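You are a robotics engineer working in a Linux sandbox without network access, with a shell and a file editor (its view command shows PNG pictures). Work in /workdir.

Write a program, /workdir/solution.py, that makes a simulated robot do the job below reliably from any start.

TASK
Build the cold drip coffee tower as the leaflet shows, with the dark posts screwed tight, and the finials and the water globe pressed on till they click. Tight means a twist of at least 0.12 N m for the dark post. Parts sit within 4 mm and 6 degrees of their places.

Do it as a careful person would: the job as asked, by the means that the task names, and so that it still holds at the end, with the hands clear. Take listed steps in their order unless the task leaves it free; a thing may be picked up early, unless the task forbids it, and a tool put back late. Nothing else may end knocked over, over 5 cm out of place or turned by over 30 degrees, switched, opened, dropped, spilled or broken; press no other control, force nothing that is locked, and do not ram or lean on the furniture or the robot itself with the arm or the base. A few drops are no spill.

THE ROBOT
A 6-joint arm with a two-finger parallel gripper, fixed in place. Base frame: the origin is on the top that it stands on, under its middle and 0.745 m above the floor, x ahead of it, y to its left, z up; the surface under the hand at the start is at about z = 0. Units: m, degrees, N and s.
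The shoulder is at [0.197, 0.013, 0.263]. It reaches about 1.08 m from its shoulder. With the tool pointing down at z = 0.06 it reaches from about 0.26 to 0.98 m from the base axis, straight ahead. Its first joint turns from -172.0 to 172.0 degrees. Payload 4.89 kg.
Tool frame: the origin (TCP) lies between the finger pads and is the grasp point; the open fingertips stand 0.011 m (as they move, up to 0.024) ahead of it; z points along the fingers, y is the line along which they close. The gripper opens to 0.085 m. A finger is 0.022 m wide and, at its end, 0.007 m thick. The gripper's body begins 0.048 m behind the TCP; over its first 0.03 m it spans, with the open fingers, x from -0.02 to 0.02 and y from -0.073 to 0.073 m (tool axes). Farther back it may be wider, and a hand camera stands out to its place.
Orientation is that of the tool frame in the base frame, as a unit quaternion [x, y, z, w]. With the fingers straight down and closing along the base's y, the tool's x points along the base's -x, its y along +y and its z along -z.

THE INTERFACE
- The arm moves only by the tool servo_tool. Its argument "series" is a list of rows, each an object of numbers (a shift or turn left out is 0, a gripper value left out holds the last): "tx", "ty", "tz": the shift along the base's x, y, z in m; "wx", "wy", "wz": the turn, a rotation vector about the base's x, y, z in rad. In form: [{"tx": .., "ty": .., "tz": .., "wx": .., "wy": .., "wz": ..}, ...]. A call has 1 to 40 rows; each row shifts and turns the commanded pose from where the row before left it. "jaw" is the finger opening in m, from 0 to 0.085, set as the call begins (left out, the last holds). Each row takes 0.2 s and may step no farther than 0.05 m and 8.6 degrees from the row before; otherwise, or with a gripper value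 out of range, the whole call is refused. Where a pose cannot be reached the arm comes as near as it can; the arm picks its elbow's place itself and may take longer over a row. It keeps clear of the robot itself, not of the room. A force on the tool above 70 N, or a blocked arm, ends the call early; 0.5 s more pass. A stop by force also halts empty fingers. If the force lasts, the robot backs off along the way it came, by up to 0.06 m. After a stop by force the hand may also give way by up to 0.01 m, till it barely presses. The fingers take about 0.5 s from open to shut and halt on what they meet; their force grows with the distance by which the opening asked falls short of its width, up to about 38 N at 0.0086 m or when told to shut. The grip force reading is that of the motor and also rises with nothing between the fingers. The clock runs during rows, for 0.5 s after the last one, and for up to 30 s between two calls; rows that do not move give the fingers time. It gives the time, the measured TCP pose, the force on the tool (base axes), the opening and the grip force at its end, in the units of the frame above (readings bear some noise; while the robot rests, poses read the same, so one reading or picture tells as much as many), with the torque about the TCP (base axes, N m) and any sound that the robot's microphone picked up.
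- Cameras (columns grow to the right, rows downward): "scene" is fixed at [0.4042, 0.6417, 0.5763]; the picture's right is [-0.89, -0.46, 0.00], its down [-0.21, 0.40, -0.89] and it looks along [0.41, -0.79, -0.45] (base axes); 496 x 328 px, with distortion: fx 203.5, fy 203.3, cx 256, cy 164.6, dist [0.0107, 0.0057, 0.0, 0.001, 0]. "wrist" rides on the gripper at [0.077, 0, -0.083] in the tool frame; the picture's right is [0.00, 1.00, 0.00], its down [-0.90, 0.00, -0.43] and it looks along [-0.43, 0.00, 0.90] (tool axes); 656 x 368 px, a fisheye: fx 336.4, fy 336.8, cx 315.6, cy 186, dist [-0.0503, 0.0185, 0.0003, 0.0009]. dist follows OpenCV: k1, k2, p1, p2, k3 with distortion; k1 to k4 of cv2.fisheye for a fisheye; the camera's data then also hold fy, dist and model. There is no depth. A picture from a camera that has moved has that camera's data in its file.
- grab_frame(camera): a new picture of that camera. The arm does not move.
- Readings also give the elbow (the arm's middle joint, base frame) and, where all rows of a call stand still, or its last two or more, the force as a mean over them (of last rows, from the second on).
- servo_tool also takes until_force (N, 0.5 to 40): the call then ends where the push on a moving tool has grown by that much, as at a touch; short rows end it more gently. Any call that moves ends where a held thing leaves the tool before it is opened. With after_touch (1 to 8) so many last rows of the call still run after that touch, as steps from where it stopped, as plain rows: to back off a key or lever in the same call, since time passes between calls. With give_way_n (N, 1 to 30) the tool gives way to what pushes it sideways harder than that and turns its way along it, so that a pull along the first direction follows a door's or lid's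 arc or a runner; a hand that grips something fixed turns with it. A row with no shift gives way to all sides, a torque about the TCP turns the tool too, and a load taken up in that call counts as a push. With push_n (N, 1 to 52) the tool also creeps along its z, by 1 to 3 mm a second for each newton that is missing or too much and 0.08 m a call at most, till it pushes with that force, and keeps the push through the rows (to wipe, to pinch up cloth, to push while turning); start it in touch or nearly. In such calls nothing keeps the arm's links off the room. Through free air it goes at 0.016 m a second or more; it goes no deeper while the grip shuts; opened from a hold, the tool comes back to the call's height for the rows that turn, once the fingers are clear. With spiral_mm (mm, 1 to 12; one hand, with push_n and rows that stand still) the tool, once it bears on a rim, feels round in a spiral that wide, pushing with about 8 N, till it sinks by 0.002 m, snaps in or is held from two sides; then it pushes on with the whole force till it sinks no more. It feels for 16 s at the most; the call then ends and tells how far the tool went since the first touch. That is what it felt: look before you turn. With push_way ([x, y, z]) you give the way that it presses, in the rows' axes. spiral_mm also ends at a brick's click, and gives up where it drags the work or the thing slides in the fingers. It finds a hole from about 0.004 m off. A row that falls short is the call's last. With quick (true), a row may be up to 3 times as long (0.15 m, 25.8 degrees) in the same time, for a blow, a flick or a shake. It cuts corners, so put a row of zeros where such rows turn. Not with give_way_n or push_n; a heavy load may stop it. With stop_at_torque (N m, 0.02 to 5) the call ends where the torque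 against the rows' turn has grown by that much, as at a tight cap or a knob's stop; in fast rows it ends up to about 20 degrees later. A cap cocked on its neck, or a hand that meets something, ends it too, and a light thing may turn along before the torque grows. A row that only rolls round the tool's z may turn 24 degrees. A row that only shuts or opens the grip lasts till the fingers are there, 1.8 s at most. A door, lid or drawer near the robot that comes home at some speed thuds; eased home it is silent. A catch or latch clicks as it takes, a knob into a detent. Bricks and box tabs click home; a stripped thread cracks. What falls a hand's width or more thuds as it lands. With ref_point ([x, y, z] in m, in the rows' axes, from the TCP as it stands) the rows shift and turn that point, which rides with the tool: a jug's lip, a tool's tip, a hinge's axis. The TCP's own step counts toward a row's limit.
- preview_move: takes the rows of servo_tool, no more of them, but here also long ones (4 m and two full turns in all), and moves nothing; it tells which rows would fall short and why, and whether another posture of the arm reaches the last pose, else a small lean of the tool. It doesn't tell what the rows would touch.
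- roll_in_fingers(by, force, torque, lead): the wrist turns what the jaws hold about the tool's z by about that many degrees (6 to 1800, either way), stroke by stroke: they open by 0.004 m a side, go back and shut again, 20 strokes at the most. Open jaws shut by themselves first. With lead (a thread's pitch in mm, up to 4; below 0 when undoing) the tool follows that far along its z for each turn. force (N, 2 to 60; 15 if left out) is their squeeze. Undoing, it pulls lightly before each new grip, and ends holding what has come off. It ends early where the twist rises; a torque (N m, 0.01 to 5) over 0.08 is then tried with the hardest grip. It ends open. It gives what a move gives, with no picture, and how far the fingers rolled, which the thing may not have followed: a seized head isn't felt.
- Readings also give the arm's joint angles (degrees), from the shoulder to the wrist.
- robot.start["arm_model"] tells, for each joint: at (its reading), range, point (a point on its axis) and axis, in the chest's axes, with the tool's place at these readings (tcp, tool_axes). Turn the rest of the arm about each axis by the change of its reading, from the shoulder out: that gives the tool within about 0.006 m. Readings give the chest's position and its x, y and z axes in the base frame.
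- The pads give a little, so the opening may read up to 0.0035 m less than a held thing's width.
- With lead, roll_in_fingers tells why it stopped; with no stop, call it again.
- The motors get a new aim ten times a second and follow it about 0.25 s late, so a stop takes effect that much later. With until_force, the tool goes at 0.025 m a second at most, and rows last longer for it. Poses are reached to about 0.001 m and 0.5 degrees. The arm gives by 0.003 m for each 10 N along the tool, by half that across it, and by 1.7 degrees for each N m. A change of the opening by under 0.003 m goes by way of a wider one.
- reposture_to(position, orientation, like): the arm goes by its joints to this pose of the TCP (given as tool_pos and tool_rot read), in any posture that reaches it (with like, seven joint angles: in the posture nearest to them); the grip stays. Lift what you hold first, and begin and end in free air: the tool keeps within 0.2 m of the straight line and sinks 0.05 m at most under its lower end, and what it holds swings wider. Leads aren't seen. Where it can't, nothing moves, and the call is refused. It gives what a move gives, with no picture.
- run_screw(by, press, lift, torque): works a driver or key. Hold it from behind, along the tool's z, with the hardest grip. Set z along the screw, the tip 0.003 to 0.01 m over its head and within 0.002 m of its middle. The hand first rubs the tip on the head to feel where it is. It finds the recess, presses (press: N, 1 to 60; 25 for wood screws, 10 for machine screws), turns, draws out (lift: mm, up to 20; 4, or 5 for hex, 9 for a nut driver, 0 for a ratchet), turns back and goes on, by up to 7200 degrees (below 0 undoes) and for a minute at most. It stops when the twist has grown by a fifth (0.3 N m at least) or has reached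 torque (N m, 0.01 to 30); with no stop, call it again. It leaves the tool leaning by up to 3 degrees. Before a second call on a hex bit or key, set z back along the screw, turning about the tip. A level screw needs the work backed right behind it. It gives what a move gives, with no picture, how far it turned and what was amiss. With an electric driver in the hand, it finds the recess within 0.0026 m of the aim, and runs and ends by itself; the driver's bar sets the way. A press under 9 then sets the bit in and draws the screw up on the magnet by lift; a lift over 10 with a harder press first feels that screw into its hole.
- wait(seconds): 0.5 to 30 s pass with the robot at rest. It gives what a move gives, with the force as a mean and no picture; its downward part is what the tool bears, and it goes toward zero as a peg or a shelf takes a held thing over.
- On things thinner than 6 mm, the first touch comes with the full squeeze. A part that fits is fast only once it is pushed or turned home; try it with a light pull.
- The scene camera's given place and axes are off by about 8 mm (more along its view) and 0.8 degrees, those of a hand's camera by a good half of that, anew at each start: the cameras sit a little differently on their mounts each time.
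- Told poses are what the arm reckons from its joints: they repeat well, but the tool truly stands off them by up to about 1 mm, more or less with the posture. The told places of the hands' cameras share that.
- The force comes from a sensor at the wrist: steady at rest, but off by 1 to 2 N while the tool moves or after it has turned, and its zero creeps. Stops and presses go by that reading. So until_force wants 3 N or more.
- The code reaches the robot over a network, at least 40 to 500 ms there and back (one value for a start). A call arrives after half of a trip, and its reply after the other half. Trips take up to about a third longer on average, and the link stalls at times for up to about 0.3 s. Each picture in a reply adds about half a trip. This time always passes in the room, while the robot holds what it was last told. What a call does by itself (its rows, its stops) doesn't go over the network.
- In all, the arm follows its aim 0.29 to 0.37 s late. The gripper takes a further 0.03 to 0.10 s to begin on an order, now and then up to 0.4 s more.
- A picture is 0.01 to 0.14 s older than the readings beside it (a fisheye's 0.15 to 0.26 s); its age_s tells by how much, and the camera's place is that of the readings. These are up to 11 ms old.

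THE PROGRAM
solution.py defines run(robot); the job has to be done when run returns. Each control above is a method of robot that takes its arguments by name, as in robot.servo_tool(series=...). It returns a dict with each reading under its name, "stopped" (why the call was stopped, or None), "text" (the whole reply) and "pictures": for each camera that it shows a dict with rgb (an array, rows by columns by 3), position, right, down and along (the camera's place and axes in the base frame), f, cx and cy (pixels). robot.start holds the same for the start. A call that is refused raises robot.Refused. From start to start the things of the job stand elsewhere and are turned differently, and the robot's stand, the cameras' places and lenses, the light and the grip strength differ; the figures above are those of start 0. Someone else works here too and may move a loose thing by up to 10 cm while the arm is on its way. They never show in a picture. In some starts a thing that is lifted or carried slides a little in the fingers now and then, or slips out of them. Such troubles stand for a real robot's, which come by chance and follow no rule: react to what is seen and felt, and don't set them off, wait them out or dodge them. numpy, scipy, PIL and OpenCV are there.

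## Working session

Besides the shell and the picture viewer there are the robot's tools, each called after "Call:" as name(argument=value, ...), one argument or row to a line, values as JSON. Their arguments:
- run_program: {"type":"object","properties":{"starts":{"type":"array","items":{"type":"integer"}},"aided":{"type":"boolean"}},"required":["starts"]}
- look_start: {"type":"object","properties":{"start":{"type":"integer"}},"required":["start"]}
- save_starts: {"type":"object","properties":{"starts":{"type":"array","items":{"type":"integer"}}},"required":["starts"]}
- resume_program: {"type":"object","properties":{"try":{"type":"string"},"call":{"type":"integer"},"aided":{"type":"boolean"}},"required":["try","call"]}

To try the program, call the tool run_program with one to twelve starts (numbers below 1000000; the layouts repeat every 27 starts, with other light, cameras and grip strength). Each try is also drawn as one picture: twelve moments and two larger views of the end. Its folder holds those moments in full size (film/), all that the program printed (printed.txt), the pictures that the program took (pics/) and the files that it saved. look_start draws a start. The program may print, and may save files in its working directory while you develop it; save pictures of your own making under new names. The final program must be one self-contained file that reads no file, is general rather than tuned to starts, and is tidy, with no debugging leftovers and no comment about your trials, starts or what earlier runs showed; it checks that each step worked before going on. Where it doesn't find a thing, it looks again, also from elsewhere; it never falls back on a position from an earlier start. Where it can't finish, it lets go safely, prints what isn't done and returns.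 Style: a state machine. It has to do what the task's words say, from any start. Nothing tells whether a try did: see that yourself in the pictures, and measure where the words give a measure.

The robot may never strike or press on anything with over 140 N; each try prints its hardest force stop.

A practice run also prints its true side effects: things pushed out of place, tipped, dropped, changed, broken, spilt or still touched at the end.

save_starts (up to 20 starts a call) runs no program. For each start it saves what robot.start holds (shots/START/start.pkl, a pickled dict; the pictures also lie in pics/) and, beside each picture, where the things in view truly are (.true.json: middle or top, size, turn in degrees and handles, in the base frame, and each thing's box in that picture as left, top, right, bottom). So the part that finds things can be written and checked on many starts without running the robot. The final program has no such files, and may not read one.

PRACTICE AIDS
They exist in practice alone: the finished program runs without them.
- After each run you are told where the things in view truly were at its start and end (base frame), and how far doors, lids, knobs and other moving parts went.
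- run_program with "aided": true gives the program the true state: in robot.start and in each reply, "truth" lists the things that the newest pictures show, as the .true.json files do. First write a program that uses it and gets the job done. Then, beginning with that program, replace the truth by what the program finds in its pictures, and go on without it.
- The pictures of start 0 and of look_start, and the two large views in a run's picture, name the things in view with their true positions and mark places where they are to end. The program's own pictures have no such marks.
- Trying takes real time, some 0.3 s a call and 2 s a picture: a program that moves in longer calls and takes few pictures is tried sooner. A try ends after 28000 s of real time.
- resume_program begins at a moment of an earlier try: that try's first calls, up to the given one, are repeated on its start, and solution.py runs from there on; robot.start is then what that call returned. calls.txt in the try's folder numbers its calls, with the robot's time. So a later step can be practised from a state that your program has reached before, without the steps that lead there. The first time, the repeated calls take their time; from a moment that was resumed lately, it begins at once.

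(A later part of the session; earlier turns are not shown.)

```bash
cd /workdir; cat src/e_arm.py src/f_job.py src/x_debug.py; cat build.sh resume.sh
```

```text
# ---------------------------------------------------------------- moving the arm

class Setback(Exception):
    """Something went wrong that calls for a fresh look at the table."""


class Arm:
    """The robot's controls, with its last readings and the pose that it is commanded to."""

    def __init__(self, robot):
        self.robot = robot
        self.mount = Pose()
        self.sounds = []
        self.note(robot.start)
        self.aim = self.pose

    def note(self, reply):
        """Takes in a reply's readings; returns why the call stopped early, if it did."""
        self.pose = Pose(reply['tool_pos'], Rotation.from_quat(reply['tool_rot']).as_matrix())
        self.width = reply['width']
        self.sounds.append(str(reply.get('heard')))
        return reply['stopped']

    def rest(self):
        self.note(self.robot.wait(seconds=0.5))

    def move(self, goal, step, **options):
        """Goes straight to the goal in rows of at most that step; returns why it stopped early, if it did."""
        count = len(between(self.aim, goal, step, 7))
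        row = dict(zip(('tx', 'ty', 'tz', 'wx', 'wy', 'wz'), map(float, self.aim.twist_to(goal) / count)))
        for sent in range(0, count, 39):
            rows = [row] * min(39, count - sent) + [{'tx': 0.0}] * (count - sent <= 39)
            stopped = self.note(self.robot.servo_tool(series=rows, **options))
            if stopped:
                self.rest()
                self.aim = self.pose
                return stopped
        miss = goal.twist_to(self.pose)
        self.aim = goal.twisted(0.3 * miss, goal.p)
        if np.linalg.norm(miss[:3]) > 0.006 and not options:
            self.aim = self.pose
            return 'it fell short'
        return None

    def go(self, goal, step=0.04):
        """A move through free air."""
        stopped = self.move(goal, step)
        if stopped:
            raise Setback(f'a move was stopped: {stopped}')

    def settle(self, goal):
        """A move through free air, corrected till the tool is right over the goal."""
        for _ in range(3):
            self.go(goal, 0.015)
            if np.linalg.norm((self.pose.p - goal.p)[:2]) < 0.5 * MM:
                return
            self.aim = self.pose

    def feel(self, goal, force, step=0.002):
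        """Moves till the goal or a touch of that force; returns how far above the goal it ended."""
        self.move(goal, step, until_force=force)
        return self.pose.p[2] - goal.p[2]

    def set_jaw(self, opening):
        self.note(self.robot.servo_tool(series=[{'tx': 0.0}] * 3, jaw=float(min(opening, 0.085))))

    def screw(self, degrees, torque):
        """Rolls the held thing; returns whether the torque was reached, and how far the fingers rolled."""
        reply = self.robot.roll_in_fingers(by=degrees, force=30, torque=torque, lead=float(np.sign(degrees)))
        stopped = self.note(reply)
        self.aim = self.pose
        return 'torque asked' in str(stopped), abs(reply.get('fingers rolled', 0))

    def look(self):
        self.rest()
        return View(self.robot.grab_frame(camera='wrist')['pictures']['wrist'], self.width, self.mount)


# ---------------------------------------------------------------- the job

class State(Enum):
    SURVEY = auto()
    CALIBRATE = auto()
    CHART = auto()
    CHOOSE = auto()
    APPROACH = auto()
    GRASP = auto()
    CARRY = auto()
    SET_DOWN = auto()
    AIM = auto()
    INSERT = auto()
    SCREW = auto()
    RELEASE = auto()
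    CHECK = auto()
    RECOVER = auto()
    LEAVE = auto()
    DONE = auto()


def survey_poses(attempt):
    """Poses along the table, which runs aslant in front of the robot; each attempt has others."""
    across, height, yaw, tilt = [(0.39, 0.37, -135, -10), (0.3, 0.37, -45, -15), (0.5, 0.33, -100, -10)][attempt % 3]
    return [Pose(polar(-45, along) + polar(45, across) + height * UP, attitude(yaw, tilt))
            for along in (0.14, 0.29, 0.44, 0.59, 0.74)]


def calibration_poses(base):
    return [Pose(base.pose.p - polar(yaw, back) + height * UP, attitude(yaw, tilt)) for yaw, tilt, height, back in
            ((-160, 0, 0.2, 0), (-115, 22, 0.2, 0.06), (-70, 0, 0.17, -0.01), (10, 0, 0.29, 0.02), (70, 0, 0.19, 0))]


class TowerJob:
    """The state machine: each state is a method that returns the next state."""
    MOST_SETBACKS = 25
    TIGHT = 0.2
    SEARCH = [np.zeros(3)] + [polar(angle + 30 * ring, ring * 1.2 * MM)
                              for ring in (1, 2) for angle in range(0, 360, 60 // ring)]

    def __init__(self, robot):
        self.robot = robot
        self.arm = Arm(robot)
        self.world = World()
        self.floor = 0.3
        self.views = []
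        self.looks_in_vain = 0
        self.setbacks = 0
        self.transfer = None
        self.stand = None
        self.load = None

    def run(self):
        state = State.SURVEY
        while state is not State.DONE:
            try:
                state = getattr(self, state.name.lower())()
            except (Setback, self.robot.Refused) as trouble:
                print(f'{state.name}: {trouble}')
                self.setbacks += 1
                state = State.DONE if state is State.LEAVE else State.RECOVER
        if self.world.done < len(STEPS):
            print('Not done:', ', '.join(kind for kind, _ in STEPS[self.world.done:]))
        else:
            print('The tower is built.')

    # ---- helpers

    @property
    def part(self):
        return PARTS[self.transfer.thing.kind]

    def body(self):
        return Body(self.world.things(), self.arm.width, self.load, self.floor)

    def travel(self, goal):
        route = self.body().route(self.arm.aim, goal)
        if route is None:
            raise Setback('there is no clear way')
        for pose in route:
            self.arm.go(pose, 0.03 if self.load else 0.04)
            self.check_grip()

    def check_grip(self):
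        if self.load and self.arm.width < self.transfer.grasp.width - 0.005:
            kind, self.load = self.load.kind, None
            raise Setback(f'the {kind} is not in the fingers')

    def look_from(self, poses):
        """A view from each pose, or from above it where things are in the way."""
        views = []
        for pose in poses:
            column = [pose.shifted(rise * UP) for rise in (0, 0.03, 0.06, 0.1)]
            clear = np.flatnonzero(self.body().clearance(column) > 0.015)
            if len(clear):
                self.travel(column[clear[0]])
                views.append(self.arm.look())
        return views

    def held(self, view):
        return self.load.at(view.tool @ self.load.pose)

    # ---- states

    def survey(self):
        if not self.load and self.arm.width < 0.08:
            self.arm.go(self.body().column(self.arm.aim)[:5][-1])
            self.arm.set_jaw(0.085)
        self.views = self.look_from(survey_poses(self.looks_in_vain))
        return State.CHART if self.world.leaflet else State.CALIBRATE

    def calibrate(self):
        chart = Chart(self.views)
        leaflet = chart.leaflet()
        base = max(chart.candidates('base', 1, []), key=lambda thing: thing.score, default=None)
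        if leaflet is None or base is None or base.score < 0.5:
            return self.not_found('base and its leaflet')
        self.world.others, self.floor = [leaflet], 0.13
        close = self.look_from(calibration_poses(base))
        self.arm.mount = measure_mount(self.views + close, base)
        for view in self.views + close:
            view.correct(self.arm.mount)
        if not self.world.find_tower(Chart(self.views + close)):
            return self.not_found('studs of the base')
        self.world.leaflet = Chart(self.views).leaflet() or leaflet
        return State.CHART

    def chart(self):
        if not self.world.update(self.views, self.load):
            return self.not_found('tower')
        self.floor = 0.0
        return State.CARRY if self.load else State.CHOOSE

    def not_found(self, what):
        self.looks_in_vain += 1
        print(f'Looking again for the {what}')
        return State.SURVEY if self.looks_in_vain < 4 else State.LEAVE

    def choose(self):
        if self.world.done == len(STEPS):
            return State.LEAVE
        self.transfer = self.world.next_transfer()
        if self.transfer is None:
            return self.not_found(f'{STEPS[self.world.done][0]}, or a way to grip it')
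        self.looks_in_vain = 0
        return State.APPROACH

    def approach(self):
        thing, grasp = self.transfer.thing, self.transfer.grasp
        self.stand = self.world.pick_stand(thing, grasp, self.world.things(thing)).tool
        self.arm.set_jaw(grasp.opening)
        self.travel(self.stand.shifted(hover_height(thing.kind) * UP))
        twists = freedoms(x=2.5, y=2.5, **({'rz': 2} if thing.shape.symmetry else {}))
        found = fit([thing], [self.arm.look()], twists, self.world.things())
        if found.score < 0.4:
            raise Setback(f'the {thing.kind} is not where it was')
        thing.pose, self.stand = found.motion @ thing.pose, found.motion @ self.stand
        return State.GRASP

    def grasp(self):
        thing, grasp = self.transfer.thing, self.transfer.grasp
        self.arm.go(self.stand.shifted(hover_height(thing.kind) * UP - 0.012 * UP))
        if self.arm.feel(self.stand, 6, 0.005) > 0.002:
            raise Setback(f'the fingers met something on their way to the {thing.kind}')
        self.arm.set_jaw(0)
        if abs(self.arm.width - grasp.width) > 0.004:
            self.arm.set_jaw(grasp.opening)
            raise Setback(f'the fingers did not close on the {thing.kind} as they should')
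        view = self.arm.look()
        pivot = view.tool((0, 0, fingertip_advance(grasp.width)))
        thing.pose = thing.pose.twisted(np.r_[0, 0, 0, 0, 0, np.radians(grasp.skew)], pivot)
        spread = 1 + abs(grasp.skew) / 4
        twists = freedoms(x=spread, y=spread, **({'rz': spread} if thing.shape.symmetry else {}))
        found = fit([thing], [view], twists, self.world.things(), pivot)
        self.load = thing.at(view.tool.inverse() @ found.motion @ thing.pose)
        self.world.loose.remove(thing)
        return State.CARRY

    def carry(self):
        grasp, things = Grasp(self.load.pose.inverse(), self.transfer.grasp.width), self.world.things()
        if self.transfer.spot:
            stand, gap = self.world.pick_stand(self.load.at(self.transfer.spot), grasp, things), 0
        else:
            stand, gap = self.world.seat_stand(self.world.done, grasp, things), self.part.entry * MM
        if stand is None:
            raise Setback(f'there is no room to put the {self.load.kind} down')
        self.stand = stand.tool
        self.travel(self.stand.shifted((gap + World.LOOK_GAP) * UP))
        return State.SET_DOWN if self.transfer.spot else State.AIM

    def set_down(self):
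        self.arm.feel(self.stand.shifted(-0.004 * UP), 4)
        return State.RELEASE

    def aim(self):
        view = self.arm.look()
        axes = turn('z', heading(view.tool.R[:, 1]) - 90)
        found = fit([self.held(view)], [view], freedoms(axes, x=0.5, y=0.5, z=0.5))
        seat = self.world.find_seat(view, self.held(view))
        if seat is None:
            raise Setback('the tower is not where it was')
        held = self.held(view)
        spare = wrap(held.pose.yaw - seat.yaw, held.shape.symmetry) if held.shape.symmetry else 0
        self.stand = standing(seat.p, held.pose.yaw - spare) @ self.load.pose.inverse()
        return State.INSERT

    def insert(self):
        entry = self.part.entry * MM
        for offset in self.SEARCH:
            home = self.stand.shifted(offset)
            self.arm.settle(home.shifted((entry + 0.003) * UP))
            self.arm.sounds.clear()
            short = self.arm.feel(home.shifted(-0.005 * UP), 5) - 0.005
            self.check_grip()
            if short < -0.0025:
                self.arm.go(home.shifted((entry + 0.003) * UP), 0.01)
                raise Setback(f'the {self.load.kind} finds nothing to sit on')
            if short < entry - 0.0025 and (short > 0.0015 or self.part.joint == 'clicks'):
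                short = self.arm.feel(home.shifted(-0.012 * UP), 18 if self.part.joint == 'clicks' else 10) - 0.012
            if short < 0.0025 and (self.part.joint != 'clicks' or 'snap' in ' '.join(self.arm.sounds)):
                return State.SCREW if self.part.joint == 'screws' else State.RELEASE
            self.arm.go(home.shifted((entry + 0.003) * UP), 0.01)
        raise Setback(f'the {self.load.kind} does not go in')

    def screw(self):
        self.load = None
        for _ in range(3):
            tight, _ = self.arm.screw(1800, self.TIGHT)
            if tight:
                return State.RELEASE
        raise Setback('the post does not get tight')

    def release(self):
        thing = self.transfer.thing
        if self.load:
            thing.pose = self.arm.pose @ self.load.pose
            self.arm.set_jaw(self.arm.width + (0.006 if thing.kind == 'filter' else 0.012))
            self.load = None
        self.arm.go(self.arm.aim.shifted(0.02 * UP), 0.008)
        self.arm.go(self.arm.aim.shifted((hover_height(thing.kind) - 0.02) * UP), 0.02)
        return State.CHECK

    def check(self):
        thing, view = self.transfer.thing, self.arm.look()
        if self.transfer.spot:
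            thing.pose = standing(thing.pose.p * [1, 1, 0], thing.pose.yaw)
            found = fit([thing], [view], freedoms(x=2, y=2), self.world.things())
            if found.score < 0.4:
                raise Setback(f'the {thing.kind} does not stand where it was put')
            self.world.loose.append(thing.at(found.motion @ thing.pose))
        else:
            self.world.done += 1
            self.world.follow_tower([view])
            tower = self.world.tower()
            found = fit(tower[-1:], [view], freedoms(x=1, y=1, z=1), tower)
        return State.CHOOSE

    def recover(self):
        if self.setbacks > self.MOST_SETBACKS:
            return State.LEAVE
        self.check_grip()
        return State.SURVEY

    def leave(self):
        self.arm.go(self.body().column(self.arm.aim)[:4][-1])
        return State.DONE


def run(robot):
    TowerJob(robot).run()


# ================= development only
import pickle, time, traceback
_NAMES={'tower base':'base','coffee carafe':'carafe','wide ring plate':'ring plate','grounds glass':'glass','ceramic filter':'filter','drip dish':'dish','drip valve':'valve','globe lid':'lid','brass finial':'finial','water globe':'globe'}
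_D=dict(n=0,state='',calls=0,truth=None,job=None,quiet=False,time=0)
def _r(a,k=1): return '['+' '.join('%.*f'%(k,x) for x in np.ravel(a))+']'
class _Robot:
    def __init__(s,r): s.r=r; s.start=r.start; s.Refused=r.Refused
    def __getattr__(s,name):
        def call(**k):
            rep=getattr(s.r,name)(**k); _D['calls']+=1
            if name=='grab_frame': _D['truth']=rep.get('truth'); _D['pic']=rep['pictures'][k['camera']]
            else:
                _D['time']=rep['time']
                if rep.get('heard') or name=='roll_in_fingers' or (rep['stopped'] and 'force on the tool ch' not in rep['stopped']): print('   !',name,rep.get('heard'),rep['stopped'],rep.get('fingers rolled',''),rep['force'],rep['width'])
                _D['rep']=rep
            return rep
        return call
_look=Arm.look
def _look2(s):
    v=_look(s); _D['n']+=1; j=_D['job']; v.n=_D['n']
    pic=dict(_D['pic']); pic['rgb']=None
    pickle.dump(dict(pic=pic,width=s.width,mount=(s.mount.p,s.mount.R),truth=_D['truth'],state=_D['state'],done=j.world.done,calls=_D['calls'],
      things=[(t.kind,t.pose.p,t.pose.R) for t in j.world.things()],load=j.load and (j.load.kind,j.load.pose.p,j.load.pose.R),
      target=j.transfer and (j.transfer.thing.kind,j.transfer.thing.pose.p,j.transfer.thing.pose.R),png=cv2.imencode('.png',v.rgb)[1]),open('v%03d.pkl'%_D['n'],'wb'))
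    return v
Arm.look=_look2
_fit=fit
def fit(things,views,twists,others=(),pivot=None):
    f=_fit(things,views,twists,others,pivot)
    if _D['state'] not in ('CHART','CALIBRATE') or things[0].kind=='base' and len(things)>1:
        t=things[-1]; p=t.middle if pivot is None else pivot; ax=turn('z',heading(views[0].tool.R[:,1])-90)
        rv=np.degrees(Rotation.from_matrix(f.motion.R).as_rotvec())
        tr=[x for x in _D['truth'] or [] if _NAMES.get(x['name'],x['name'])==things[0].kind and 'plate' not in things[0].kind]; e=''
        if tr:
            m=f.motion(things[0].middle); d=min((m-x['centre'] for x in tr),key=np.linalg.norm)
            if np.linalg.norm(d)<.02: e='err'+_r(d*1000)
        print('    fit v%d %s x%d dof%d score %.2f n%d d%s r%s %s'%(views[0].n,things[0].kind,len(things),len(twists),f.score,f.points,_r((f.motion(p)-p)@ax*1000),_r(rv@ax),e))
    return f
_feel=Arm.feel
def _feel2(s,goal,force,step=0.002):
    e0=s.pose.p-goal.p; r=_feel(s,goal,force,step); print('    feel',force,'from',_r(e0*1000),'to',_r((s.pose.p-goal.p)*1000),'F',_D['rep']['force'],'w',s.width); return r
Arm.feel=_feel2
def _dump(o):
    if isinstance(o,(list,tuple)): return [_dump(a) for a in o]
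    if type(o).__name__ in('Pose','Thing','Leaflet','World','Transfer','Grasp','Stand'): return {'#':type(o).__name__,**{k:_dump(v) for k,v in o.__dict__.items()}}
    if isinstance(o,np.ndarray) and o.size>1000: return {'#':'img','png':cv2.imencode('.png',np.uint8(np.clip(o*1000,0,255)))[1]}
    return o
def _undump(o):
    if isinstance(o,list): return [_undump(a) for a in o]
    if isinstance(o,dict) and o.get('#')=='img': return cv2.imdecode(o['png'],0)/1000
    if isinstance(o,dict) and '#' in o:
        c=globals()[o['#']]; r=c.__new__(c); r.__dict__.update({k:_undump(v) for k,v in o.items() if k!='#'}); return r
    return o
_SNAP=None
def _snap(s,name):
    d={k:_dump(v) for k,v in s.__dict__.items() if k not in('robot','arm','views')}
    pickle.dump((name,d,_dump(s.arm.mount),_dump(s.arm.aim),_D['calls'],_D['n']),open('s%04d_%s.pkl'%(_D['calls'],name),'wb'))
def _restore(j):
    import base64,zlib
    name,d,m,a,_D['calls'],_D['n']=pickle.loads(zlib.decompress(base64.b64decode(_SNAP)))
    j.__dict__.update({k:_undump(v) for k,v in d.items()}); j.arm.mount=_undump(m); j.arm.aim=_undump(a)
    if j.transfer:
        for t in j.world.loose:
            if t.kind==j.transfer.thing.kind and np.allclose(t.pose.p,j.transfer.thing.pose.p): j.transfer.thing=t
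    real=TowerJob.survey
    def first(s): TowerJob.survey=real; return State[name]
    TowerJob.survey=first
def _wrap(name):
    f=getattr(TowerJob,name.lower())
    def g(s):
        _D['state']=name; _D['job']=s; t=s.transfer
        if name=='APPROACH': print('== step',s.world.done,t.thing.kind,_r(t.thing.pose.p,3),'tilt %.0f skew %.0f'%(np.degrees(np.arctan2(-t.grasp.hand.R[2,0],-t.grasp.hand.R[2,2])),t.grasp.skew),'spot '+_r(t.spot.p,3) if t.spot else '','call',_D['calls'],'t',_D['time'])
        elif name in('SURVEY','RECOVER','LEAVE','AIM'): print('  ',name,'call',_D['calls'],'t',_D['time'])
        if name in('CHOOSE','AIM','SURVEY','CARRY','RECOVER','INSERT'): _snap(s,name)
        r=f(s)
        if name=='CHART': print('   found',len(s.world.loose),'of',len(STEPS)-s.world.done,[(t.kind,round(t.score,2)) for t in s.world.loose+s.world.others[1:] if t.score<.92],'mount',_r(s.arm.mount.p*1000))
        if name=='GRASP': print('    gripped',s.arm.width,_D['rep']['finger_force'],'load',_r(s.load.pose.p*1000))
        return r
    setattr(TowerJob,name.lower(),g)
for _s in State:
    if _s is not State.DONE: _wrap(_s.name)
def run(robot):
    t=time.time()
    try:
        j=TowerJob(_Robot(robot))
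        if _SNAP: _restore(j)
        j.run()
    except Exception: print(traceback.format_exc())
    print('real time %.0f cpu %.0f calls %d'%(time.time()-t,time.process_time(),_D['calls']))
#!/bin/bash
# ./build.sh [final]
cd /workdir
if [ "$1" = final ]; then cat src/[a-w]_*.py > solution.py; else cat src/[a-x]_*.py $1 > solution.py; fi
python -c "import ast;ast.parse(open('solution.py').read())" && wc -l solution.py
#!/bin/bash
# ./resume.sh runs/NNN_startK/s0123_STATE.pkl [extra.py] : builds solution.py that goes on from that snapshot
cd /workdir; ./build.sh $2; python -c "
import sys,base64,zlib
print('_SNAP=%r'%base64.b64encode(zlib.compress(open('$1','rb').read())))" >> solution.py
```

```bash
cd /workdir; cut -c1-170 runs/019_start5/printed.txt
```

```text
   SURVEY call 0 t 0
    fit v1 base x2 dof3 score 0.80 n2899 d[-0.1 -0.2 0.0] r[0.0 0.0 0.2] err[0.7 2.5 -4.5]
   found 18 of 18 [] mount [-7.1 5.3 3.5]
== step 0 valve plate [0.987 -0.348 0.000] tilt 24 skew 0 spot [0.690 0.025 0.000] call 31 t 43.3
    fit v11 valve plate x1 dof3 score 0.86 n262 d[-0.1 -2.3 0.0] r[0.0 0.0 0.2] 
    feel 6 from [-0.6 0.9 38.9] to [-0.4 1.0 -0.1] F [-0.4, 0.1, -0.2] w 0.0481
    fit v12 valve plate x1 dof3 score 0.91 n118 d[0.3 0.1 0.0] r[0.0 0.0 -0.1] 
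    gripped 0.0259 24.6 load [-55.2 -0.3 54.5]
    feel 4 from [0.2 -0.1 25.2] to [0.6 -0.1 4.5] F [0.1, 0.2, 0.1] w 0.0259
    fit v13 valve plate x1 dof2 score 0.90 n240 d[-0.7 0.5 0.0] r[0.0 0.0 0.0] 
== step 0 valve [0.991 -0.207 0.000] tilt 16 skew 0 spot [0.450 0.025 0.000] call 50 t 87.6
    fit v14 valve x1 dof2 score 0.80 n123 d[-1.3 -2.0 0.0] r[0.0 0.0 0.0] err[0.9 1.1 0.0]
    feel 6 from [0.4 0.8 37.9] to [0.5 0.9 0.1] F [0.4, -0.2, 0.1] w 0.05
    fit v15 valve x1 dof2 score 0.66 n103 d[0.0 1.3 0.0] r[0.0 0.0 0.0] err[0.4 0.3 0.0]
    gripped 0.0278 24.7 load [10.2 -1.0 55.0]
    feel 4 from [0.4 0.0 26.9] to [0.4 0.2 4.0] F [0.0, 0.0, 0.2] w 0.0278
    fit v16 valve x1 dof2 score 0.78 n122 d[-0.3 0.6 0.0] r[0.0 0.0 0.0] err[0.3 1.6 0.0]
== step 0 dark post [0.812 -0.350 0.020] tilt -0 skew 0  call 70 t 123.5
    fit v17 dark post x1 dof2 score 0.75 n205 d[-0.7 -1.2 0.0] r[0.0 0.0 0.0] 
    feel 6 from [-0.1 -0.1 63.2] to [-0.3 -0.0 -0.3] F [-0.1, 0.2, 0.3] w 0.0437
    fit v18 dark post x1 dof2 score 0.79 n145 d[-0.0 0.0 0.0] r[0.0 0.0 0.0] 
    gripped 0.0226 24.5 load [-0.1 -0.8 87.4]
   AIM call 83 t 146.5
    fit v19 dark post x1 dof3 score 0.76 n145 d[-0.1 0.0 0.1] r[0.0 0.0 0.0] 
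    fit v19 base x2 dof3 score 0.90 n321 d[0.2 -1.2 0.0] r[0.0 0.0 -0.5] err[0.3 1.3 -4.5]
    fit v19 studs x1 dof3 score 0.75 n25 d[-0.0 -0.0 0.0] r[0.0 0.0 -0.0] 
    feel 5 from [0.1 -0.1 15.1] to [0.7 -0.2 12.0] F [-1.4, -1.0, -0.1] w 0.0226
    feel 5 from [-0.2 0.4 14.7] to [-0.2 0.4 12.5] F [0.3, -0.2, 0.5] w 0.0226
    feel 5 from [-0.5 0.3 15.4] to [0.9 -0.1 12.5] F [0.6, -0.3, -0.1] w 0.0226
    feel 5 from [0.1 -0.8 14.8] to [1.1 -0.3 12.6] F [0.2, -0.5, 0.1] w 0.0226
    feel 5 from [0.8 -0.1 14.8] to [0.8 0.1 5.7] F [0.3, 0.3, 0.3] w 0.0226
   ! roll_in_fingers None None 1050.0 [-3.2, -2.0, 1.4] 0.0344
   ! roll_in_fingers None the twist at the wrist rose to the torque asked for 380.0 [0.1, 0.1, 0.1] 0.0344
    fit v20 base x3 dof3 score 0.82 n633 d[-0.1 0.8 0.0] r[0.0 0.0 0.5] err[0.6 1.1 -4.5]
    fit v20 dark post x1 dof3 score 0.61 n207 d[-0.4 -0.0 -0.2] r[0.0 0.0 0.0] 
== step 1 dark post [0.849 -0.398 0.020] tilt -0 skew 0  call 116 t 295.7
    fit v21 dark post x1 dof2 score 0.73 n206 d[-0.7 -1.3 0.0] r[0.0 0.0 0.0] err[0.8 1.3 0.0]
    feel 6 from [0.3 -0.1 64.0] to [0.3 -0.1 0.0] F [0.0, -0.2, -0.2] w 0.0444
    fit v22 dark post x1 dof2 score 0.76 n146 d[0.2 -0.1 0.0] r[0.0 0.0 0.0] err[1.0 0.1 0.0]
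    gripped 0.0226 24.3 load [0.7 -0.7 87.9]
   AIM call 129 t 317.8
    fit v23 dark post x1 dof3 score 0.59 n146 d[-0.1 -0.0 0.1] r[0.0 0.0 0.0] err[0.9 0.8 -0.0]
    fit v23 base x3 dof3 score 0.93 n630 d[-0.1 0.6 0.0] r[0.0 0.0 0.2] err[1.0 1.7 -4.5]
    fit v23 studs x1 dof3 score 0.00 n0 d[0.0 0.0 0.0] r[0.0 0.0 0.0] 
    feel 5 from [-0.0 -0.3 14.0] to [0.1 -0.4 11.6] F [-1.6, -0.6, -0.2] w 0.0226
    feel 5 from [-0.1 -0.4 14.0] to [-0.2 -0.5 12.4] F [-0.1, 0.2, 0.1] w 0.0226
    feel 5 from [0.1 0.7 15.0] to [0.1 0.7 12.3] F [0.1, 0.0, -0.2] w 0.0226
    feel 5 from [0.2 0.8 14.7] to [0.6 0.3 12.4] F [0.2, 0.4, 0.9] w 0.0226
    feel 5 from [0.3 0.1 14.9] to [-0.6 -0.5 5.4] F [-2.5, -1.9, 0.8] w 0.0226
   ! roll_in_fingers None None 1050.0 [-2.1, -2.1, 1.6] 0.0344
   ! roll_in_fingers None the twist at the wrist rose to the torque asked for 380.0 [-0.4, -0.1, 0.6] 0.0337
    fit v24 base x4 dof3 score 0.79 n915 d[-0.9 -0.3 0.0] r[0.0 0.0 -0.6] err[1.1 2.0 -4.5]
    fit v24 dark post x1 dof3 score 0.52 n205 d[-0.9 -0.5 -0.2] r[0.0 0.0 0.0] err[0.6 1.6 0.8]
== step 2 dark post [0.885 -0.446 0.020] tilt 16 skew 0 spot [0.690 -0.335 0.000] call 162 t 466.0
    fit v25 dark post x1 dof2 score 0.88 n210 d[-1.5 -0.6 0.0] r[0.0 0.0 0.0] err[0.8 0.3 0.0]
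    feel 6 from [0.1 -0.1 63.6] to [0.2 -0.2 0.1] F [-0.3, 0.3, -0.3] w 0.0444
    fit v26 dark post x1 dof2 score 0.80 n111 d[-0.2 -0.2 0.0] r[0.0 0.0 0.0] err[0.8 0.0 0.0]
    gripped 0.0226 24.4 load [23.7 -0.4 86.9]
    feel 4 from [0.6 -0.3 26.5] to [0.6 -0.5 4.1] F [0.2, -0.1, 0.4] w 0.0226
    fit v27 dark post x1 dof2 score 0.80 n209 d[-1.4 1.0 0.0] r[0.0 0.0 0.0] err[1.3 2.7 0.0]
== step 2 dark post [0.691 -0.334 0.000] tilt -0 skew 0  call 183 t 504.3
    fit v28 dark post x1 dof2 score 0.75 n207 d[0.3 -1.0 0.0] r[0.0 0.0 0.0] err[1.1 1.6 0.0]
    feel 6 from [-0.2 0.4 64.6] to [0.0 0.2 0.9] F [0.0, 0.0, 0.1] w 0.0444
    fit v29 dark post x1 dof2 score 0.79 n145 d[0.1 0.3 0.0] r[0.0 0.0 0.0] err[0.3 0.8 0.0]
    gripped 0.0226 24.5 load [-0.6 -0.6 88.4]
   AIM call 195 t 524.0
    fit v30 dark post x1 dof3 score 0.80 n145 d[-0.0 -0.0 0.3] r[0.0 0.0 0.0] err[0.7 0.7 0.4]
    fit v30 base x4 dof3 score 0.89 n459 d[-0.2 -0.4 0.0] r[0.0 0.0 -0.5] err[0.8 1.8 -4.5]
    fit v30 studs x1 dof3 score 0.00 n0 d[0.0 0.0 0.0] r[0.0 0.0 0.0] 
    feel 5 from [0.2 1.0 14.5] to [-0.1 -0.7 6.0] F [-2.7, -1.7, 0.5] w 0.0226
   ! roll_in_fingers None None 1050.0 [-3.1, -1.4, 1.1] 0.0344
   ! roll_in_fingers None the twist at the wrist rose to the torque asked for 380.0 [-0.2, 0.1, 0.1] 0.0344
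    fit v31 base x5 dof3 score 0.80 n756 d[0.6 0.5 0.0] r[0.0 0.0 0.1] err[0.6 1.9 -4.5]
    fit v31 dark post x1 dof3 score 0.70 n207 d[-0.5 -0.2 -0.0] r[0.0 0.0 0.0] err[0.3 1.4 1.0]
== step 3 carafe [0.518 -0.057 0.000] tilt -0 skew 0  call 208 t 646.2
    fit v32 carafe x1 dof2 score 0.81 n449 d[0.5 -1.4 0.0] r[0.0 0.0 0.0] err[0.6 0.6 0.0]
    feel 6 from [-0.4 0.4 38.5] to [0.0 0.0 -0.7] F [-0.5, 0.2, 0.1] w 0.0662
    fit v33 carafe x1 dof2 score 0.81 n295 d[-0.2 0.4 0.0] r[0.0 0.0 0.0] err[1.5 1.1 0.0]
    gripped 0.0437 24.6 load [0.4 -0.4 80.7]
   AIM call 222 t 668.4
    fit v34 carafe x1 dof3 score 0.84 n292 d[-0.4 0.1 0.7] r[0.0 0.0 0.0] err[0.3 0.5 0.9]
    fit v34 base x5 dof3 score 0.78 n692 d[-0.4 -0.6 0.0] r[0.0 0.0 -0.0] err[0.0 1.5 -4.5]
    fit v34 base x1 dof2 score 0.91 n221 d[0.3 0.2 0.0] r[0.0 0.0 0.0] err[0.4 1.6 -4.5]
    feel 5 from [-0.3 -0.3 12.8] to [-0.2 -0.4 6.0] F [-0.3, -0.2, 0.3] w 0.0437
    fit v35 base x5 dof3 score 0.76 n762 d[0.1 0.3 0.0] r[0.0 0.0 -0.1] err[0.1 1.7 -4.5]
    fit v35 carafe x1 dof3 score 0.85 n448 d[-0.2 1.1 0.4] r[0.0 0.0 0.0] err[0.4 0.8 0.4]
== step 4 ring plate [0.855 -0.242 -0.000] tilt -0 skew 0  call 232 t 680.5
    fit v36 ring plate x1 dof3 score 0.81 n437 d[0.5 -1.4 0.0] r[0.0 0.0 0.0] 
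    feel 6 from [-0.3 0.5 37.9] to [-0.2 0.5 0.3] F [0.5, 0.0, 0.0] w 0.0788
    fit v37 ring plate x1 dof3 score 0.74 n387 d[0.6 0.4 0.0] r[0.0 0.0 -0.1] 
    gripped 0.0681 24.6 load [7.5 -0.2 18.2]
   AIM call 246 t 703.8
    fit v38 ring plate x1 dof3 score 0.80 n386 d[-0.6 -0.1 1.0] r[0.0 0.0 0.0] 
    fit v38 base x5 dof3 score 0.72 n464 d[0.5 0.0 0.0] r[0.0 0.0 0.4] err[0.6 1.6 -4.5]
    fit v38 dark post x3 dof3 score 0.65 n336 d[-0.2 -0.2 0.0] r[0.0 0.0 -0.1] 
    feel 5 from [0.1 0.1 34.4] to [-0.0 -0.8 4.7] F [-0.1, -0.3, -0.2] w 0.0681
    fit v39 base x6 dof3 score 0.75 n731 d[-0.2 0.0 0.0] r[0.0 0.0 0.0] err[0.4 1.7 -4.5]
    fit v39 ring plate x1 dof3 score 0.74 n356 d[-0.2 -0.1 0.6] r[0.0 0.0 0.0] 
== step 5 glass [0.504 0.108 0.000] tilt -0 skew 0  call 256 t 718.2
    fit v40 glass x1 dof2 score 0.82 n290 d[0.0 -1.9 0.0] r[0.0 0.0 0.0] err[1.2 0.9 0.0]
    feel 6 from [0.4 -0.0 38.4] to [0.3 0.2 -0.9] F [-0.2, -0.1, 0.1] w 0.0729
    fit v41 glass x1 dof2 score 0.62 n193 d[-0.5 0.6 0.0] r[0.0 0.0 0.0] err[0.7 0.5 0.0]
    gripped 0.0514 24.8 load [1.2 -0.3 66.9]
   AIM call 270 t 741.0
    fit v42 glass x1 dof3 score 0.74 n193 d[-0.1 -0.0 0.8] r[0.0 0.0 0.0] err[0.5 1.2 0.2]
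    fit v42 base x6 dof3 score 0.70 n530 d[0.1 0.6 0.0] r[0.0 0.0 0.2] err[0.8 2.2 -4.5]
    fit v42 ring plate x1 dof3 score 0.60 n164 d[-0.1 -0.0 0.0] r[0.0 0.0 -0.1] 
    feel 5 from [-0.4 -0.1 16.0] to [-0.6 -0.3 4.6] F [-0.3, 0.0, 0.1] w 0.0514
    fit v43 base x6 dof3 score 0.68 n530 d[-0.3 0.1 0.0] r[0.0 0.0 -0.3] err[0.6 2.4 -4.5]
    fit v43 glass x1 dof3 score 0.78 n251 d[-0.5 0.3 -0.1] r[0.0 0.0 0.0] err[0.4 0.9 0.9]
== step 6 filter [0.729 -0.053 0.000] tilt -0 skew 0  call 282 t 756.2
    fit v44 filter x1 dof2 score 0.90 n145 d[-0.3 -1.6 0.0] r[0.0 0.0 0.0] err[1.0 1.1 -0.5]
    feel 6 from [0.1 -0.4 37.7] to [0.4 -0.4 0.5] F [0.0, -0.2, 0.1] w 0.0318
    fit v45 filter x1 dof2 score 0.89 n98 d[0.1 0.2 0.0] r[0.0 0.0 0.0] err[1.2 0.3 -0.5]
    gripped 0.01 24.8 load [0.8 -0.5 61.4]
   AIM call 295 t 776.8
    fit v46 filter x1 dof3 score 0.79 n97 d[-0.0 0.1 0.2] r[0.0 0.0 0.0] err[0.4 1.0 -0.1]
    fit v46 base x6 dof3 score 0.66 n502 d[-0.1 0.3 0.0] r[0.0 0.0 0.1] err[0.7 2.7 -4.5]
    fit v46 glass x1 dof2 score 0.87 n194 d[-0.4 0.2 0.0] r[0.0 0.0 0.0] err[0.5 1.1 1.0]
    feel 5 from [-0.3 -0.3 65.2] to [0.4 -0.3 4.9] F [0.1, 0.3, 0.6] w 0.01
    fit v47 base x7 dof3 score 0.67 n533 d[0.1 -0.1 0.0] r[0.0 0.0 0.1] err[0.7 2.6 -4.5]
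    fit v47 filter x1 dof3 score 0.00 n0 d[0.0 0.0 0.0] r[0.0 0.0 0.0] err[-0.3 -0.4 0.5]
== step 7 dish [0.595 0.147 0.000] tilt -0 skew 0  call 305 t 794.6
    fit v48 dish x1 dof2 score 0.85 n191 d[-0.3 -1.8 0.0] r[0.0 0.0 0.0] err[1.1 0.8 -0.5]
    feel 6 from [-0.3 0.2 38.4] to [0.1 0.2 -0.1] F [-0.1, 0.4, -0.3] w 0.0762
    fit v49 dish x1 dof2 score 0.73 n158 d[0.3 0.1 0.0] r[0.0 0.0 0.0] err[1.4 -0.0 -0.5]
    gripped 0.0536 24.6 load [0.5 -0.6 26.7]
   AIM call 318 t 816.8
    fit v50 dish x1 dof3 score 0.73 n158 d[-0.5 0.4 0.7] r[0.0 0.0 0.0] err[0.7 1.2 0.5]
    fit v50 base x7 dof3 score 0.67 n519 d[0.0 0.0 0.0] r[0.0 0.0 -0.1] err[0.7 2.6 -4.5]
    fit v50 glass x1 dof2 score 0.70 n115 d[0.1 0.5 0.0] r[0.0 0.0 0.0] err[1.1 1.0 1.0]
    feel 5 from [0.8 -0.6 14.1] to [-0.1 -0.6 4.2] F [-0.4, -0.1, -0.7] w 0.0536
    fit v51 base x8 dof3 score 0.69 n713 d[-0.2 1.0 0.0] r[0.0 0.0 0.4] err[1.0 3.6 -4.5]
    fit v51 dish x1 dof3 score 0.86 n191 d[0.0 0.3 -0.4] r[0.0 0.0 0.0] err[0.2 0.8 0.6]
== step 8 pale post [0.764 -0.385 0.020] tilt -0 skew 0  call 330 t 831.9
    fit v52 pale post x1 dof2 score 0.51 n209 d[0.1 -1.5 0.0] r[0.0 0.0 0.0] err[0.2 1.3 0.0]
    feel 6 from [0.4 0.0 58.2] to [0.2 -0.2 0.7] F [0.4, -0.1, 0.5] w 0.0403
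    fit v53 pale post x1 dof2 score 0.57 n146 d[0.8 0.2 0.0] r[0.0 0.0 0.0] err[0.9 -0.1 0.0]
    gripped 0.0185 25.1 load [-0.2 -0.4 100.1]
   AIM call 343 t 854.0
    fit v54 pale post x1 dof3 score 0.88 n146 d[-0.4 0.0 0.2] r[0.0 0.0 0.0] err[0.5 1.1 0.4]
    fit v54 base x8 dof3 score 0.73 n517 d[0.9 -0.4 0.0] r[0.0 0.0 -0.4] err[0.8 2.6 -4.5]
    fit v54 dark post x1 dof2 score 0.53 n96 d[-0.3 0.0 0.0] r[0.0 0.0 0.0] 
    feel 5 from [0.2 -0.1 23.5] to [-0.0 -0.3 5.0] F [-1.0, -0.6, -0.2] w 0.0185
    fit v55 base x9 dof3 score 0.77 n911 d[-1.2 0.3 0.0] r[0.0 0.0 0.6] err[0.9 3.8 -4.5]
    fit v55 pale post x1 dof3 score 0.89 n209 d[0.1 -0.0 0.7] r[0.0 0.0 0.0] err[0.6 2.5 1.7]
== step 9 pale post [0.801 -0.433 0.020] tilt -0 skew 0  call 353 t 867.4
    fit v56 pale post x1 dof2 score 0.60 n211 d[0.1 -1.7 0.0] r[0.0 0.0 0.0] err[0.6 1.2 0.0]
    feel 6 from [0.6 0.6 58.4] to [0.7 0.4 0.3] F [-0.5, 0.5, 0.0] w 0.0403
    fit v57 pale post x1 dof2 score 0.58 n147 d[0.2 1.4 0.0] r[0.0 0.0 0.0] err[0.6 1.1 0.0]
    gripped 0.0185 24.8 load [0.4 -0.6 100.0]
   AIM call 365 t 888.7
    fit v58 pale post x1 dof3 score 0.87 n146 d[-0.3 -0.0 0.3] r[0.0 0.0 0.0] err[0.2 0.7 -0.3]
    fit v58 base x9 dof3 score 0.78 n579 d[-1.0 -1.6 0.0] r[0.0 0.0 -0.6] err[1.2 1.9 -4.5]
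    fit v58 dark post x1 dof2 score 0.64 n108 d[-0.5 0.1 0.0] r[0.0 0.0 0.0] err[1.1 1.2 1.0]
    feel 5 from [-0.1 0.5 23.8] to [0.4 -0.4 4.7] F [0.4, -0.3, 0.2] w 0.0185
    fit v59 base x10 dof3 score 0.77 n894 d[0.7 0.2 0.0] r[0.0 0.0 0.1] err[1.5 2.6 -4.5]
    fit v59 pale post x1 dof3 score 0.90 n210 d[-1.5 -0.2 0.1] r[0.0 0.0 0.0] err[1.0 0.8 1.1]
== step 10 pale post [0.837 -0.482 0.020] tilt 8 skew 0  call 376 t 903.3
    fit v60 pale post x1 dof2 score 0.70 n209 d[-1.2 -1.3 0.0] r[0.0 0.0 0.0] err[-0.4 1.7 0.0]
    feel 6 from [0.0 0.3 58.3] to [0.2 0.3 0.8] F [-0.5, -0.2, -0.1] w 0.0403
    fit v61 pale post x1 dof2 score 0.63 n155 d[0.4 0.6 0.0] r[0.0 0.0 0.0] err[0.3 0.9 0.0]
    gripped 0.0185 25.2 load [13.0 -0.8 101.0]
   AIM call 389 t 925.6
    fit v62 pale post x1 dof3 score 0.84 n154 d[-0.2 0.1 0.4] r[0.0 0.0 0.0] err[0.1 0.5 0.1]
    fit v62 base x10 dof3 score 0.82 n261 d[-1.0 0.5 0.0] r[0.0 0.0 -1.0] err[0.8 3.3 -4.5]
    fit v62 dark post x1 dof2 score 0.50 n23 d[-0.0 0.1 0.0] r[0.0 0.0 0.0] err[0.8 2.2 1.0]
    feel 5 from [0.7 0.9 24.0] to [-0.8 -1.3 4.6] F [0.6, -0.5, 0.2] w 0.0185
    fit v63 base x11 dof3 score 0.87 n447 d[0.2 0.3 0.0] r[0.0 0.0 -0.6] err[1.1 3.5 -4.5]
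    fit v63 pale post x1 dof3 score 0.87 n208 d[-0.4 -0.1 0.0] r[0.0 0.0 0.0] err[0.4 1.7 1.0]
== step 11 valve plate [0.691 0.026 0.000] tilt -0 skew 0  call 401 t 941.7
    fit v64 valve plate x1 dof3 score 0.94 n395 d[0.5 -0.6 0.0] r[0.0 0.0 -0.0] 
    feel 6 from [0.1 0.1 38.2] to [0.2 -0.2 -0.1] F [0.2, 0.0, -0.5] w 0.0795
    fit v65 valve plate x1 dof3 score 0.90 n348 d[-0.0 -0.1 0.0] r[0.0 0.0 -0.1] 
    gripped 0.0681 24.9 load [9.8 -0.4 17.6]
   AIM call 415 t 965.1
    fit v66 valve plate x1 dof3 score 0.89 n346 d[-0.5 0.1 0.9] r[0.0 0.0 0.0] 
    fit v66 base x11 dof3 score 0.74 n748 d[-0.3 -1.3 0.0] r[0.0 0.0 1.2] err[0.3 2.4 -4.5]
    fit v66 pale post x3 dof3 score 0.87 n310 d[-0.1 -0.4 0.0] r[0.0 0.0 0.1] err[0.6 1.0 1.0]
    feel 5 from [-0.3 0.9 27.9] to [-0.1 -0.9 4.9] F [-0.4, 0.0, 0.6] w 0.0681
    fit v67 base x12 dof3 score 0.81 n825 d[0.3 -0.0 0.0] r[0.0 0.0 0.1] err[0.6 2.3 -4.5]
    fit v67 valve plate x1 dof3 score 0.92 n327 d[-0.2 -0.0 0.3] r[0.0 0.0 0.0] 
== step 12 finial [0.489 0.173 0.000] tilt -0 skew 0  call 427 t 981.3
    fit v68 finial x1 dof2 score 0.91 n56 d[-0.4 -1.6 0.0] r[0.0 0.0 0.0] err[0.7 1.2 -0.5]
    feel 6 from [0.2 -0.2 37.6] to [0.4 -0.3 0.1] F [-0.2, 0.5, 0.0] w 0.04
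    fit v69 finial x1 dof2 score 0.67 n25 d[-0.2 -0.2 0.0] r[0.0 0.0 0.0] err[0.5 1.0 -0.5]
    gripped 0.0181 24.7 load [1.2 -0.5 25.9]
   AIM call 440 t 1003.6
    fit v70 finial x1 dof3 score 0.66 n26 d[-0.1 0.0 0.0] r[0.0 0.0 0.0] err[0.7 0.6 -0.2]
    fit v70 base x12 dof3 score 0.74 n898 d[-0.2 0.1 0.0] r[0.0 0.0 0.1] err[0.4 2.5 -4.5]
    fit v70 pale post x1 dof2 score 0.88 n122 d[-0.5 -0.4 0.0] r[0.0 0.0 0.0] err[0.2 1.3 1.0]
   ! servo_tool snap stopped in row 10: the force on the tool changed by as much as was asked; the commanded pose now lies on the row's line, as far along as the tool got
    feel 5 from [-0.1 0.3 18.0] to [0.4 -0.5 5.3] F [-0.2, -0.8, 0.1] w 0.0181
    feel 18 from [0.4 -0.5 12.3] to [0.5 -0.8 10.0] F [-0.2, -0.1, 0.1] w 0.0181
    fit v71 base x13 dof3 score 0.74 n916 d[-0.0 0.1 0.0] r[0.0 0.0 -0.1] err[0.5 2.6 -4.5]
    fit v71 finial x1 dof3 score 0.67 n55 d[0.2 -0.3 0.3] r[0.0 0.0 0.0] err[0.9 1.2 0.8]
== step 13 finial [0.476 0.272 0.000] tilt -0 skew 0  call 453 t 1021.1
    fit v72 finial x1 dof2 score 0.91 n56 d[-0.8 -1.5 0.0] r[0.0 0.0 0.0] 
    feel 6 from [0.4 -0.1 37.8] to [0.1 -0.3 0.2] F [-0.2, -0.2, 0.3] w 0.04
    fit v73 finial x1 dof2 score 0.71 n24 d[-0.3 0.0 0.0] r[0.0 0.0 0.0] 
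    gripped 0.017 24.6 load [1.1 -0.2 25.8]
   AIM call 466 t 1045.1
    fit v74 finial x1 dof3 score 0.74 n24 d[-0.1 -0.0 -0.0] r[0.0 0.0 0.0] 
    fit v74 base x13 dof3 score 0.80 n960 d[0.2 0.4 0.0] r[0.0 0.0 0.0] err[0.8 2.8 -4.5]
    fit v74 pale post x1 dof2 score 0.89 n119 d[-0.6 -0.5 0.0] r[0.0 0.0 0.0] err[0.4 2.2 1.0]
   ! servo_tool snap stopped in row 10: the force on the tool changed by as much as was asked; the commanded pose now lies on the row's line, as far along as the tool got
    feel 5 from [0.1 0.5 18.2] to [0.1 -1.0 5.5] F [0.2, 0.2, 0.4] w 0.017
    feel 18 from [0.1 -1.0 12.5] to [0.9 -1.4 10.1] F [-0.2, -0.1, 0.5] w 0.017
    fit v75 base x14 dof3 score 0.77 n964 d[0.1 0.1 0.0] r[0.0 0.0 0.0] err[1.0 2.7 -4.5]
    fit v75 finial x1 dof3 score 0.75 n55 d[0.2 -0.8 0.3] r[0.0 0.0 0.0] 
== step 14 finial [0.319 0.120 0.000] tilt -8 skew 0  call 480 t 1063.9
    fit v76 finial x1 dof2 score 0.87 n55 d[0.4 -1.4 0.0] r[0.0 0.0 0.0] err[1.0 1.7 -0.5]
    feel 6 from [-0.3 0.2 38.6] to [-0.1 -0.2 -0.3] F [-0.2, 0.1, -0.1] w 0.0392
    fit v77 finial x1 dof2 score 0.70 n22 d[-0.2 -0.0 0.0] r[0.0 0.0 0.0] err[0.9 0.7 -0.5]
    gripped 0.0178 24.6 load [0.1 -0.5 26.9]
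   AIM call 494 t 1088.7
    fit v78 finial x1 dof3 score 0.69 n22 d[-0.0 0.1 0.0] r[0.0 0.0 0.0] err[0.3 0.4 0.8]
    fit v78 base x14 dof3 score 0.86 n333 d[0.1 -0.1 0.0] r[0.0 0.0 -0.1] err[1.0 2.6 -4.5]
    fit v78 pale post x1 dof2 score 0.45 n12 d[0.0 -0.6 0.0] r[0.0 0.0 0.0] err[1.1 1.6 1.0]
   ! servo_tool snap stopped in row 9: the force on the tool changed by as much as was asked; the commanded pose now lies on the row's line, as far along as the tool got 
    feel 5 from [0.1 -0.1 17.8] to [-0.0 -0.5 5.6] F [0.3, -0.5, 0.6] w 0.0178
    feel 18 from [-0.0 -0.5 12.6] to [0.8 -0.4 10.0] F [-0.9, 0.0, 0.3] w 0.0178
    fit v79 base x15 dof3 score 0.85 n400 d[0.1 -0.2 0.0] r[0.0 0.0 -0.0] err[1.0 2.4 -4.5]
    fit v79 finial x1 dof3 score 0.68 n55 d[0.0 -0.5 0.2] r[0.0 0.0 0.0] err[1.1 1.4 0.7]
== step 15 valve [0.450 0.026 0.000] tilt -0 skew 0  call 506 t 1105.0
    fit v80 valve x1 dof2 score 0.85 n102 d[0.2 -0.0 0.0] r[0.0 0.0 0.0] err[0.5 1.5 0.0]
    feel 6 from [0.0 0.1 38.3] to [-0.4 0.1 -0.5] F [-0.2, -0.5, 0.4] w 0.0496
    fit v81 valve x1 dof2 score 0.72 n93 d[0.0 0.4 0.0] r[0.0 0.0 0.0] err[0.7 0.9 0.0]
    gripped 0.0281 25.1 load [0.0 -0.6 52.6]
   AIM call 520 t 1128.3
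    fit v82 valve x1 dof3 score 0.70 n93 d[-0.0 -0.0 0.1] r[0.0 0.0 0.0] err[1.0 0.8 0.2]
    fit v82 base x15 dof3 score 0.79 n776 d[-0.3 0.1 0.0] r[0.0 0.0 -0.0] err[0.8 2.6 -4.5]
    fit v82 valve plate x1 dof3 score 0.91 n188 d[-0.0 0.0 0.0] r[0.0 0.0 0.0] 
    feel 5 from [-0.3 -0.3 37.0] to [-0.5 -0.7 4.7] F [0.2, 0.0, 0.2] w 0.0281
    fit v83 base x16 dof3 score 0.78 n922 d[-0.1 -0.0 0.0] r[0.0 0.0 0.0] err[0.6 2.6 -4.5]
    fit v83 valve x1 dof3 score 0.72 n102 d[-0.5 0.4 -0.1] r[0.0 0.0 0.0] err[0.3 1.2 1.9]
== step 16 globe [0.313 -0.029 0.000] tilt -8 skew 0  call 530 t 1143.4
    fit v84 globe x1 dof2 score 0.65 n344 d[1.8 -1.4 0.0] r[0.0 0.0 0.0] 
    feel 6 from [-0.1 0.2 38.5] to [0.1 0.3 -0.2] F [0.4, 0.2, 0.0] w 0.0747
    fit v85 globe x1 dof2 score 0.74 n204 d[0.3 1.1 0.0] r[0.0 0.0 0.0] 
    gripped 0.0496 24.8 load [-9.7 -0.4 85.8]
   AIM call 543 t 1166.2
    fit v86 globe x1 dof3 score 0.76 n204 d[-0.0 0.0 0.1] r[0.0 0.0 0.0] 
    fit v86 base x16 dof3 score 0.73 n447 d[0.0 0.1 0.0] r[0.0 0.0 -0.1] err[0.7 2.7 -4.5]
    fit v86 valve x1 dof2 score 0.00 n0 d[0.0 0.0 0.0] r[0.0 0.0 0.0] err[0.7 0.7 2.0]
   ! servo_tool snap stopped in row 12: the force on the tool changed by as much as was asked; the commanded pose now lies on the row's line, as far along as the tool got
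    feel 5 from [0.1 -1.0 20.8] to [0.1 -0.5 4.9] F [0.1, 0.0, -1.1] w 0.0496
    feel 18 from [0.1 -0.5 11.9] to [0.2 -0.6 11.4] F [-0.3, -0.2, -0.2] w 0.0496
    fit v87 base x16 dof3 score 0.72 n397 d[-0.0 0.1 0.0] r[0.0 0.0 0.1] err[0.7 2.8 -4.5]
    fit v87 globe x1 dof3 score 0.69 n346 d[-0.9 -0.0 -0.2] r[0.0 0.0 0.0] 
== step 17 lid [0.599 0.026 0.000] tilt -0 skew 0  call 557 t 1185.1
    fit v88 lid x1 dof2 score 0.84 n156 d[-0.0 -1.5 0.0] r[0.0 0.0 0.0] err[1.4 1.6 -0.5]
    feel 6 from [0.0 -0.5 37.8] to [0.2 -0.3 0.2] F [0.0, 0.0, 0.0] w 0.04
    fit v89 lid x1 dof2 score 0.77 n99 d[-0.1 0.2 0.0] r[0.0 0.0 0.0] err[1.3 0.8 -0.5]
    gripped 0.0178 24.7 load [0.8 -0.1 42.2]
   AIM call 571 t 1208.4
    fit v90 lid x1 dof3 score 0.79 n99 d[-0.1 0.1 0.4] r[0.0 0.0 0.0] err[0.3 0.7 0.2]
    fit v90 base x16 dof3 score 0.78 n517 d[-0.3 0.0 0.0] r[0.0 0.0 -0.0] err[0.5 3.0 -4.5]
    fit v90 globe x1 dof2 score 0.75 n167 d[-0.8 0.2 0.0] r[0.0 0.0 0.0] 
    feel 5 from [-0.1 0.4 14.7] to [0.0 -0.0 4.2] F [0.0, 0.4, 0.3] w 0.0178
    fit v91 base x17 dof3 score 0.75 n644 d[-0.3 0.9 0.0] r[0.0 0.0 0.1] err[0.6 3.9 -4.5]
    fit v91 lid x1 dof3 score 0.87 n154 d[-0.7 0.5 -0.1] r[0.0 0.0 0.0] err[0.3 1.7 0.9]
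   LEAVE call 581 t 1221.2
The tower is built.
real time 1130 cpu 35 calls 582
```

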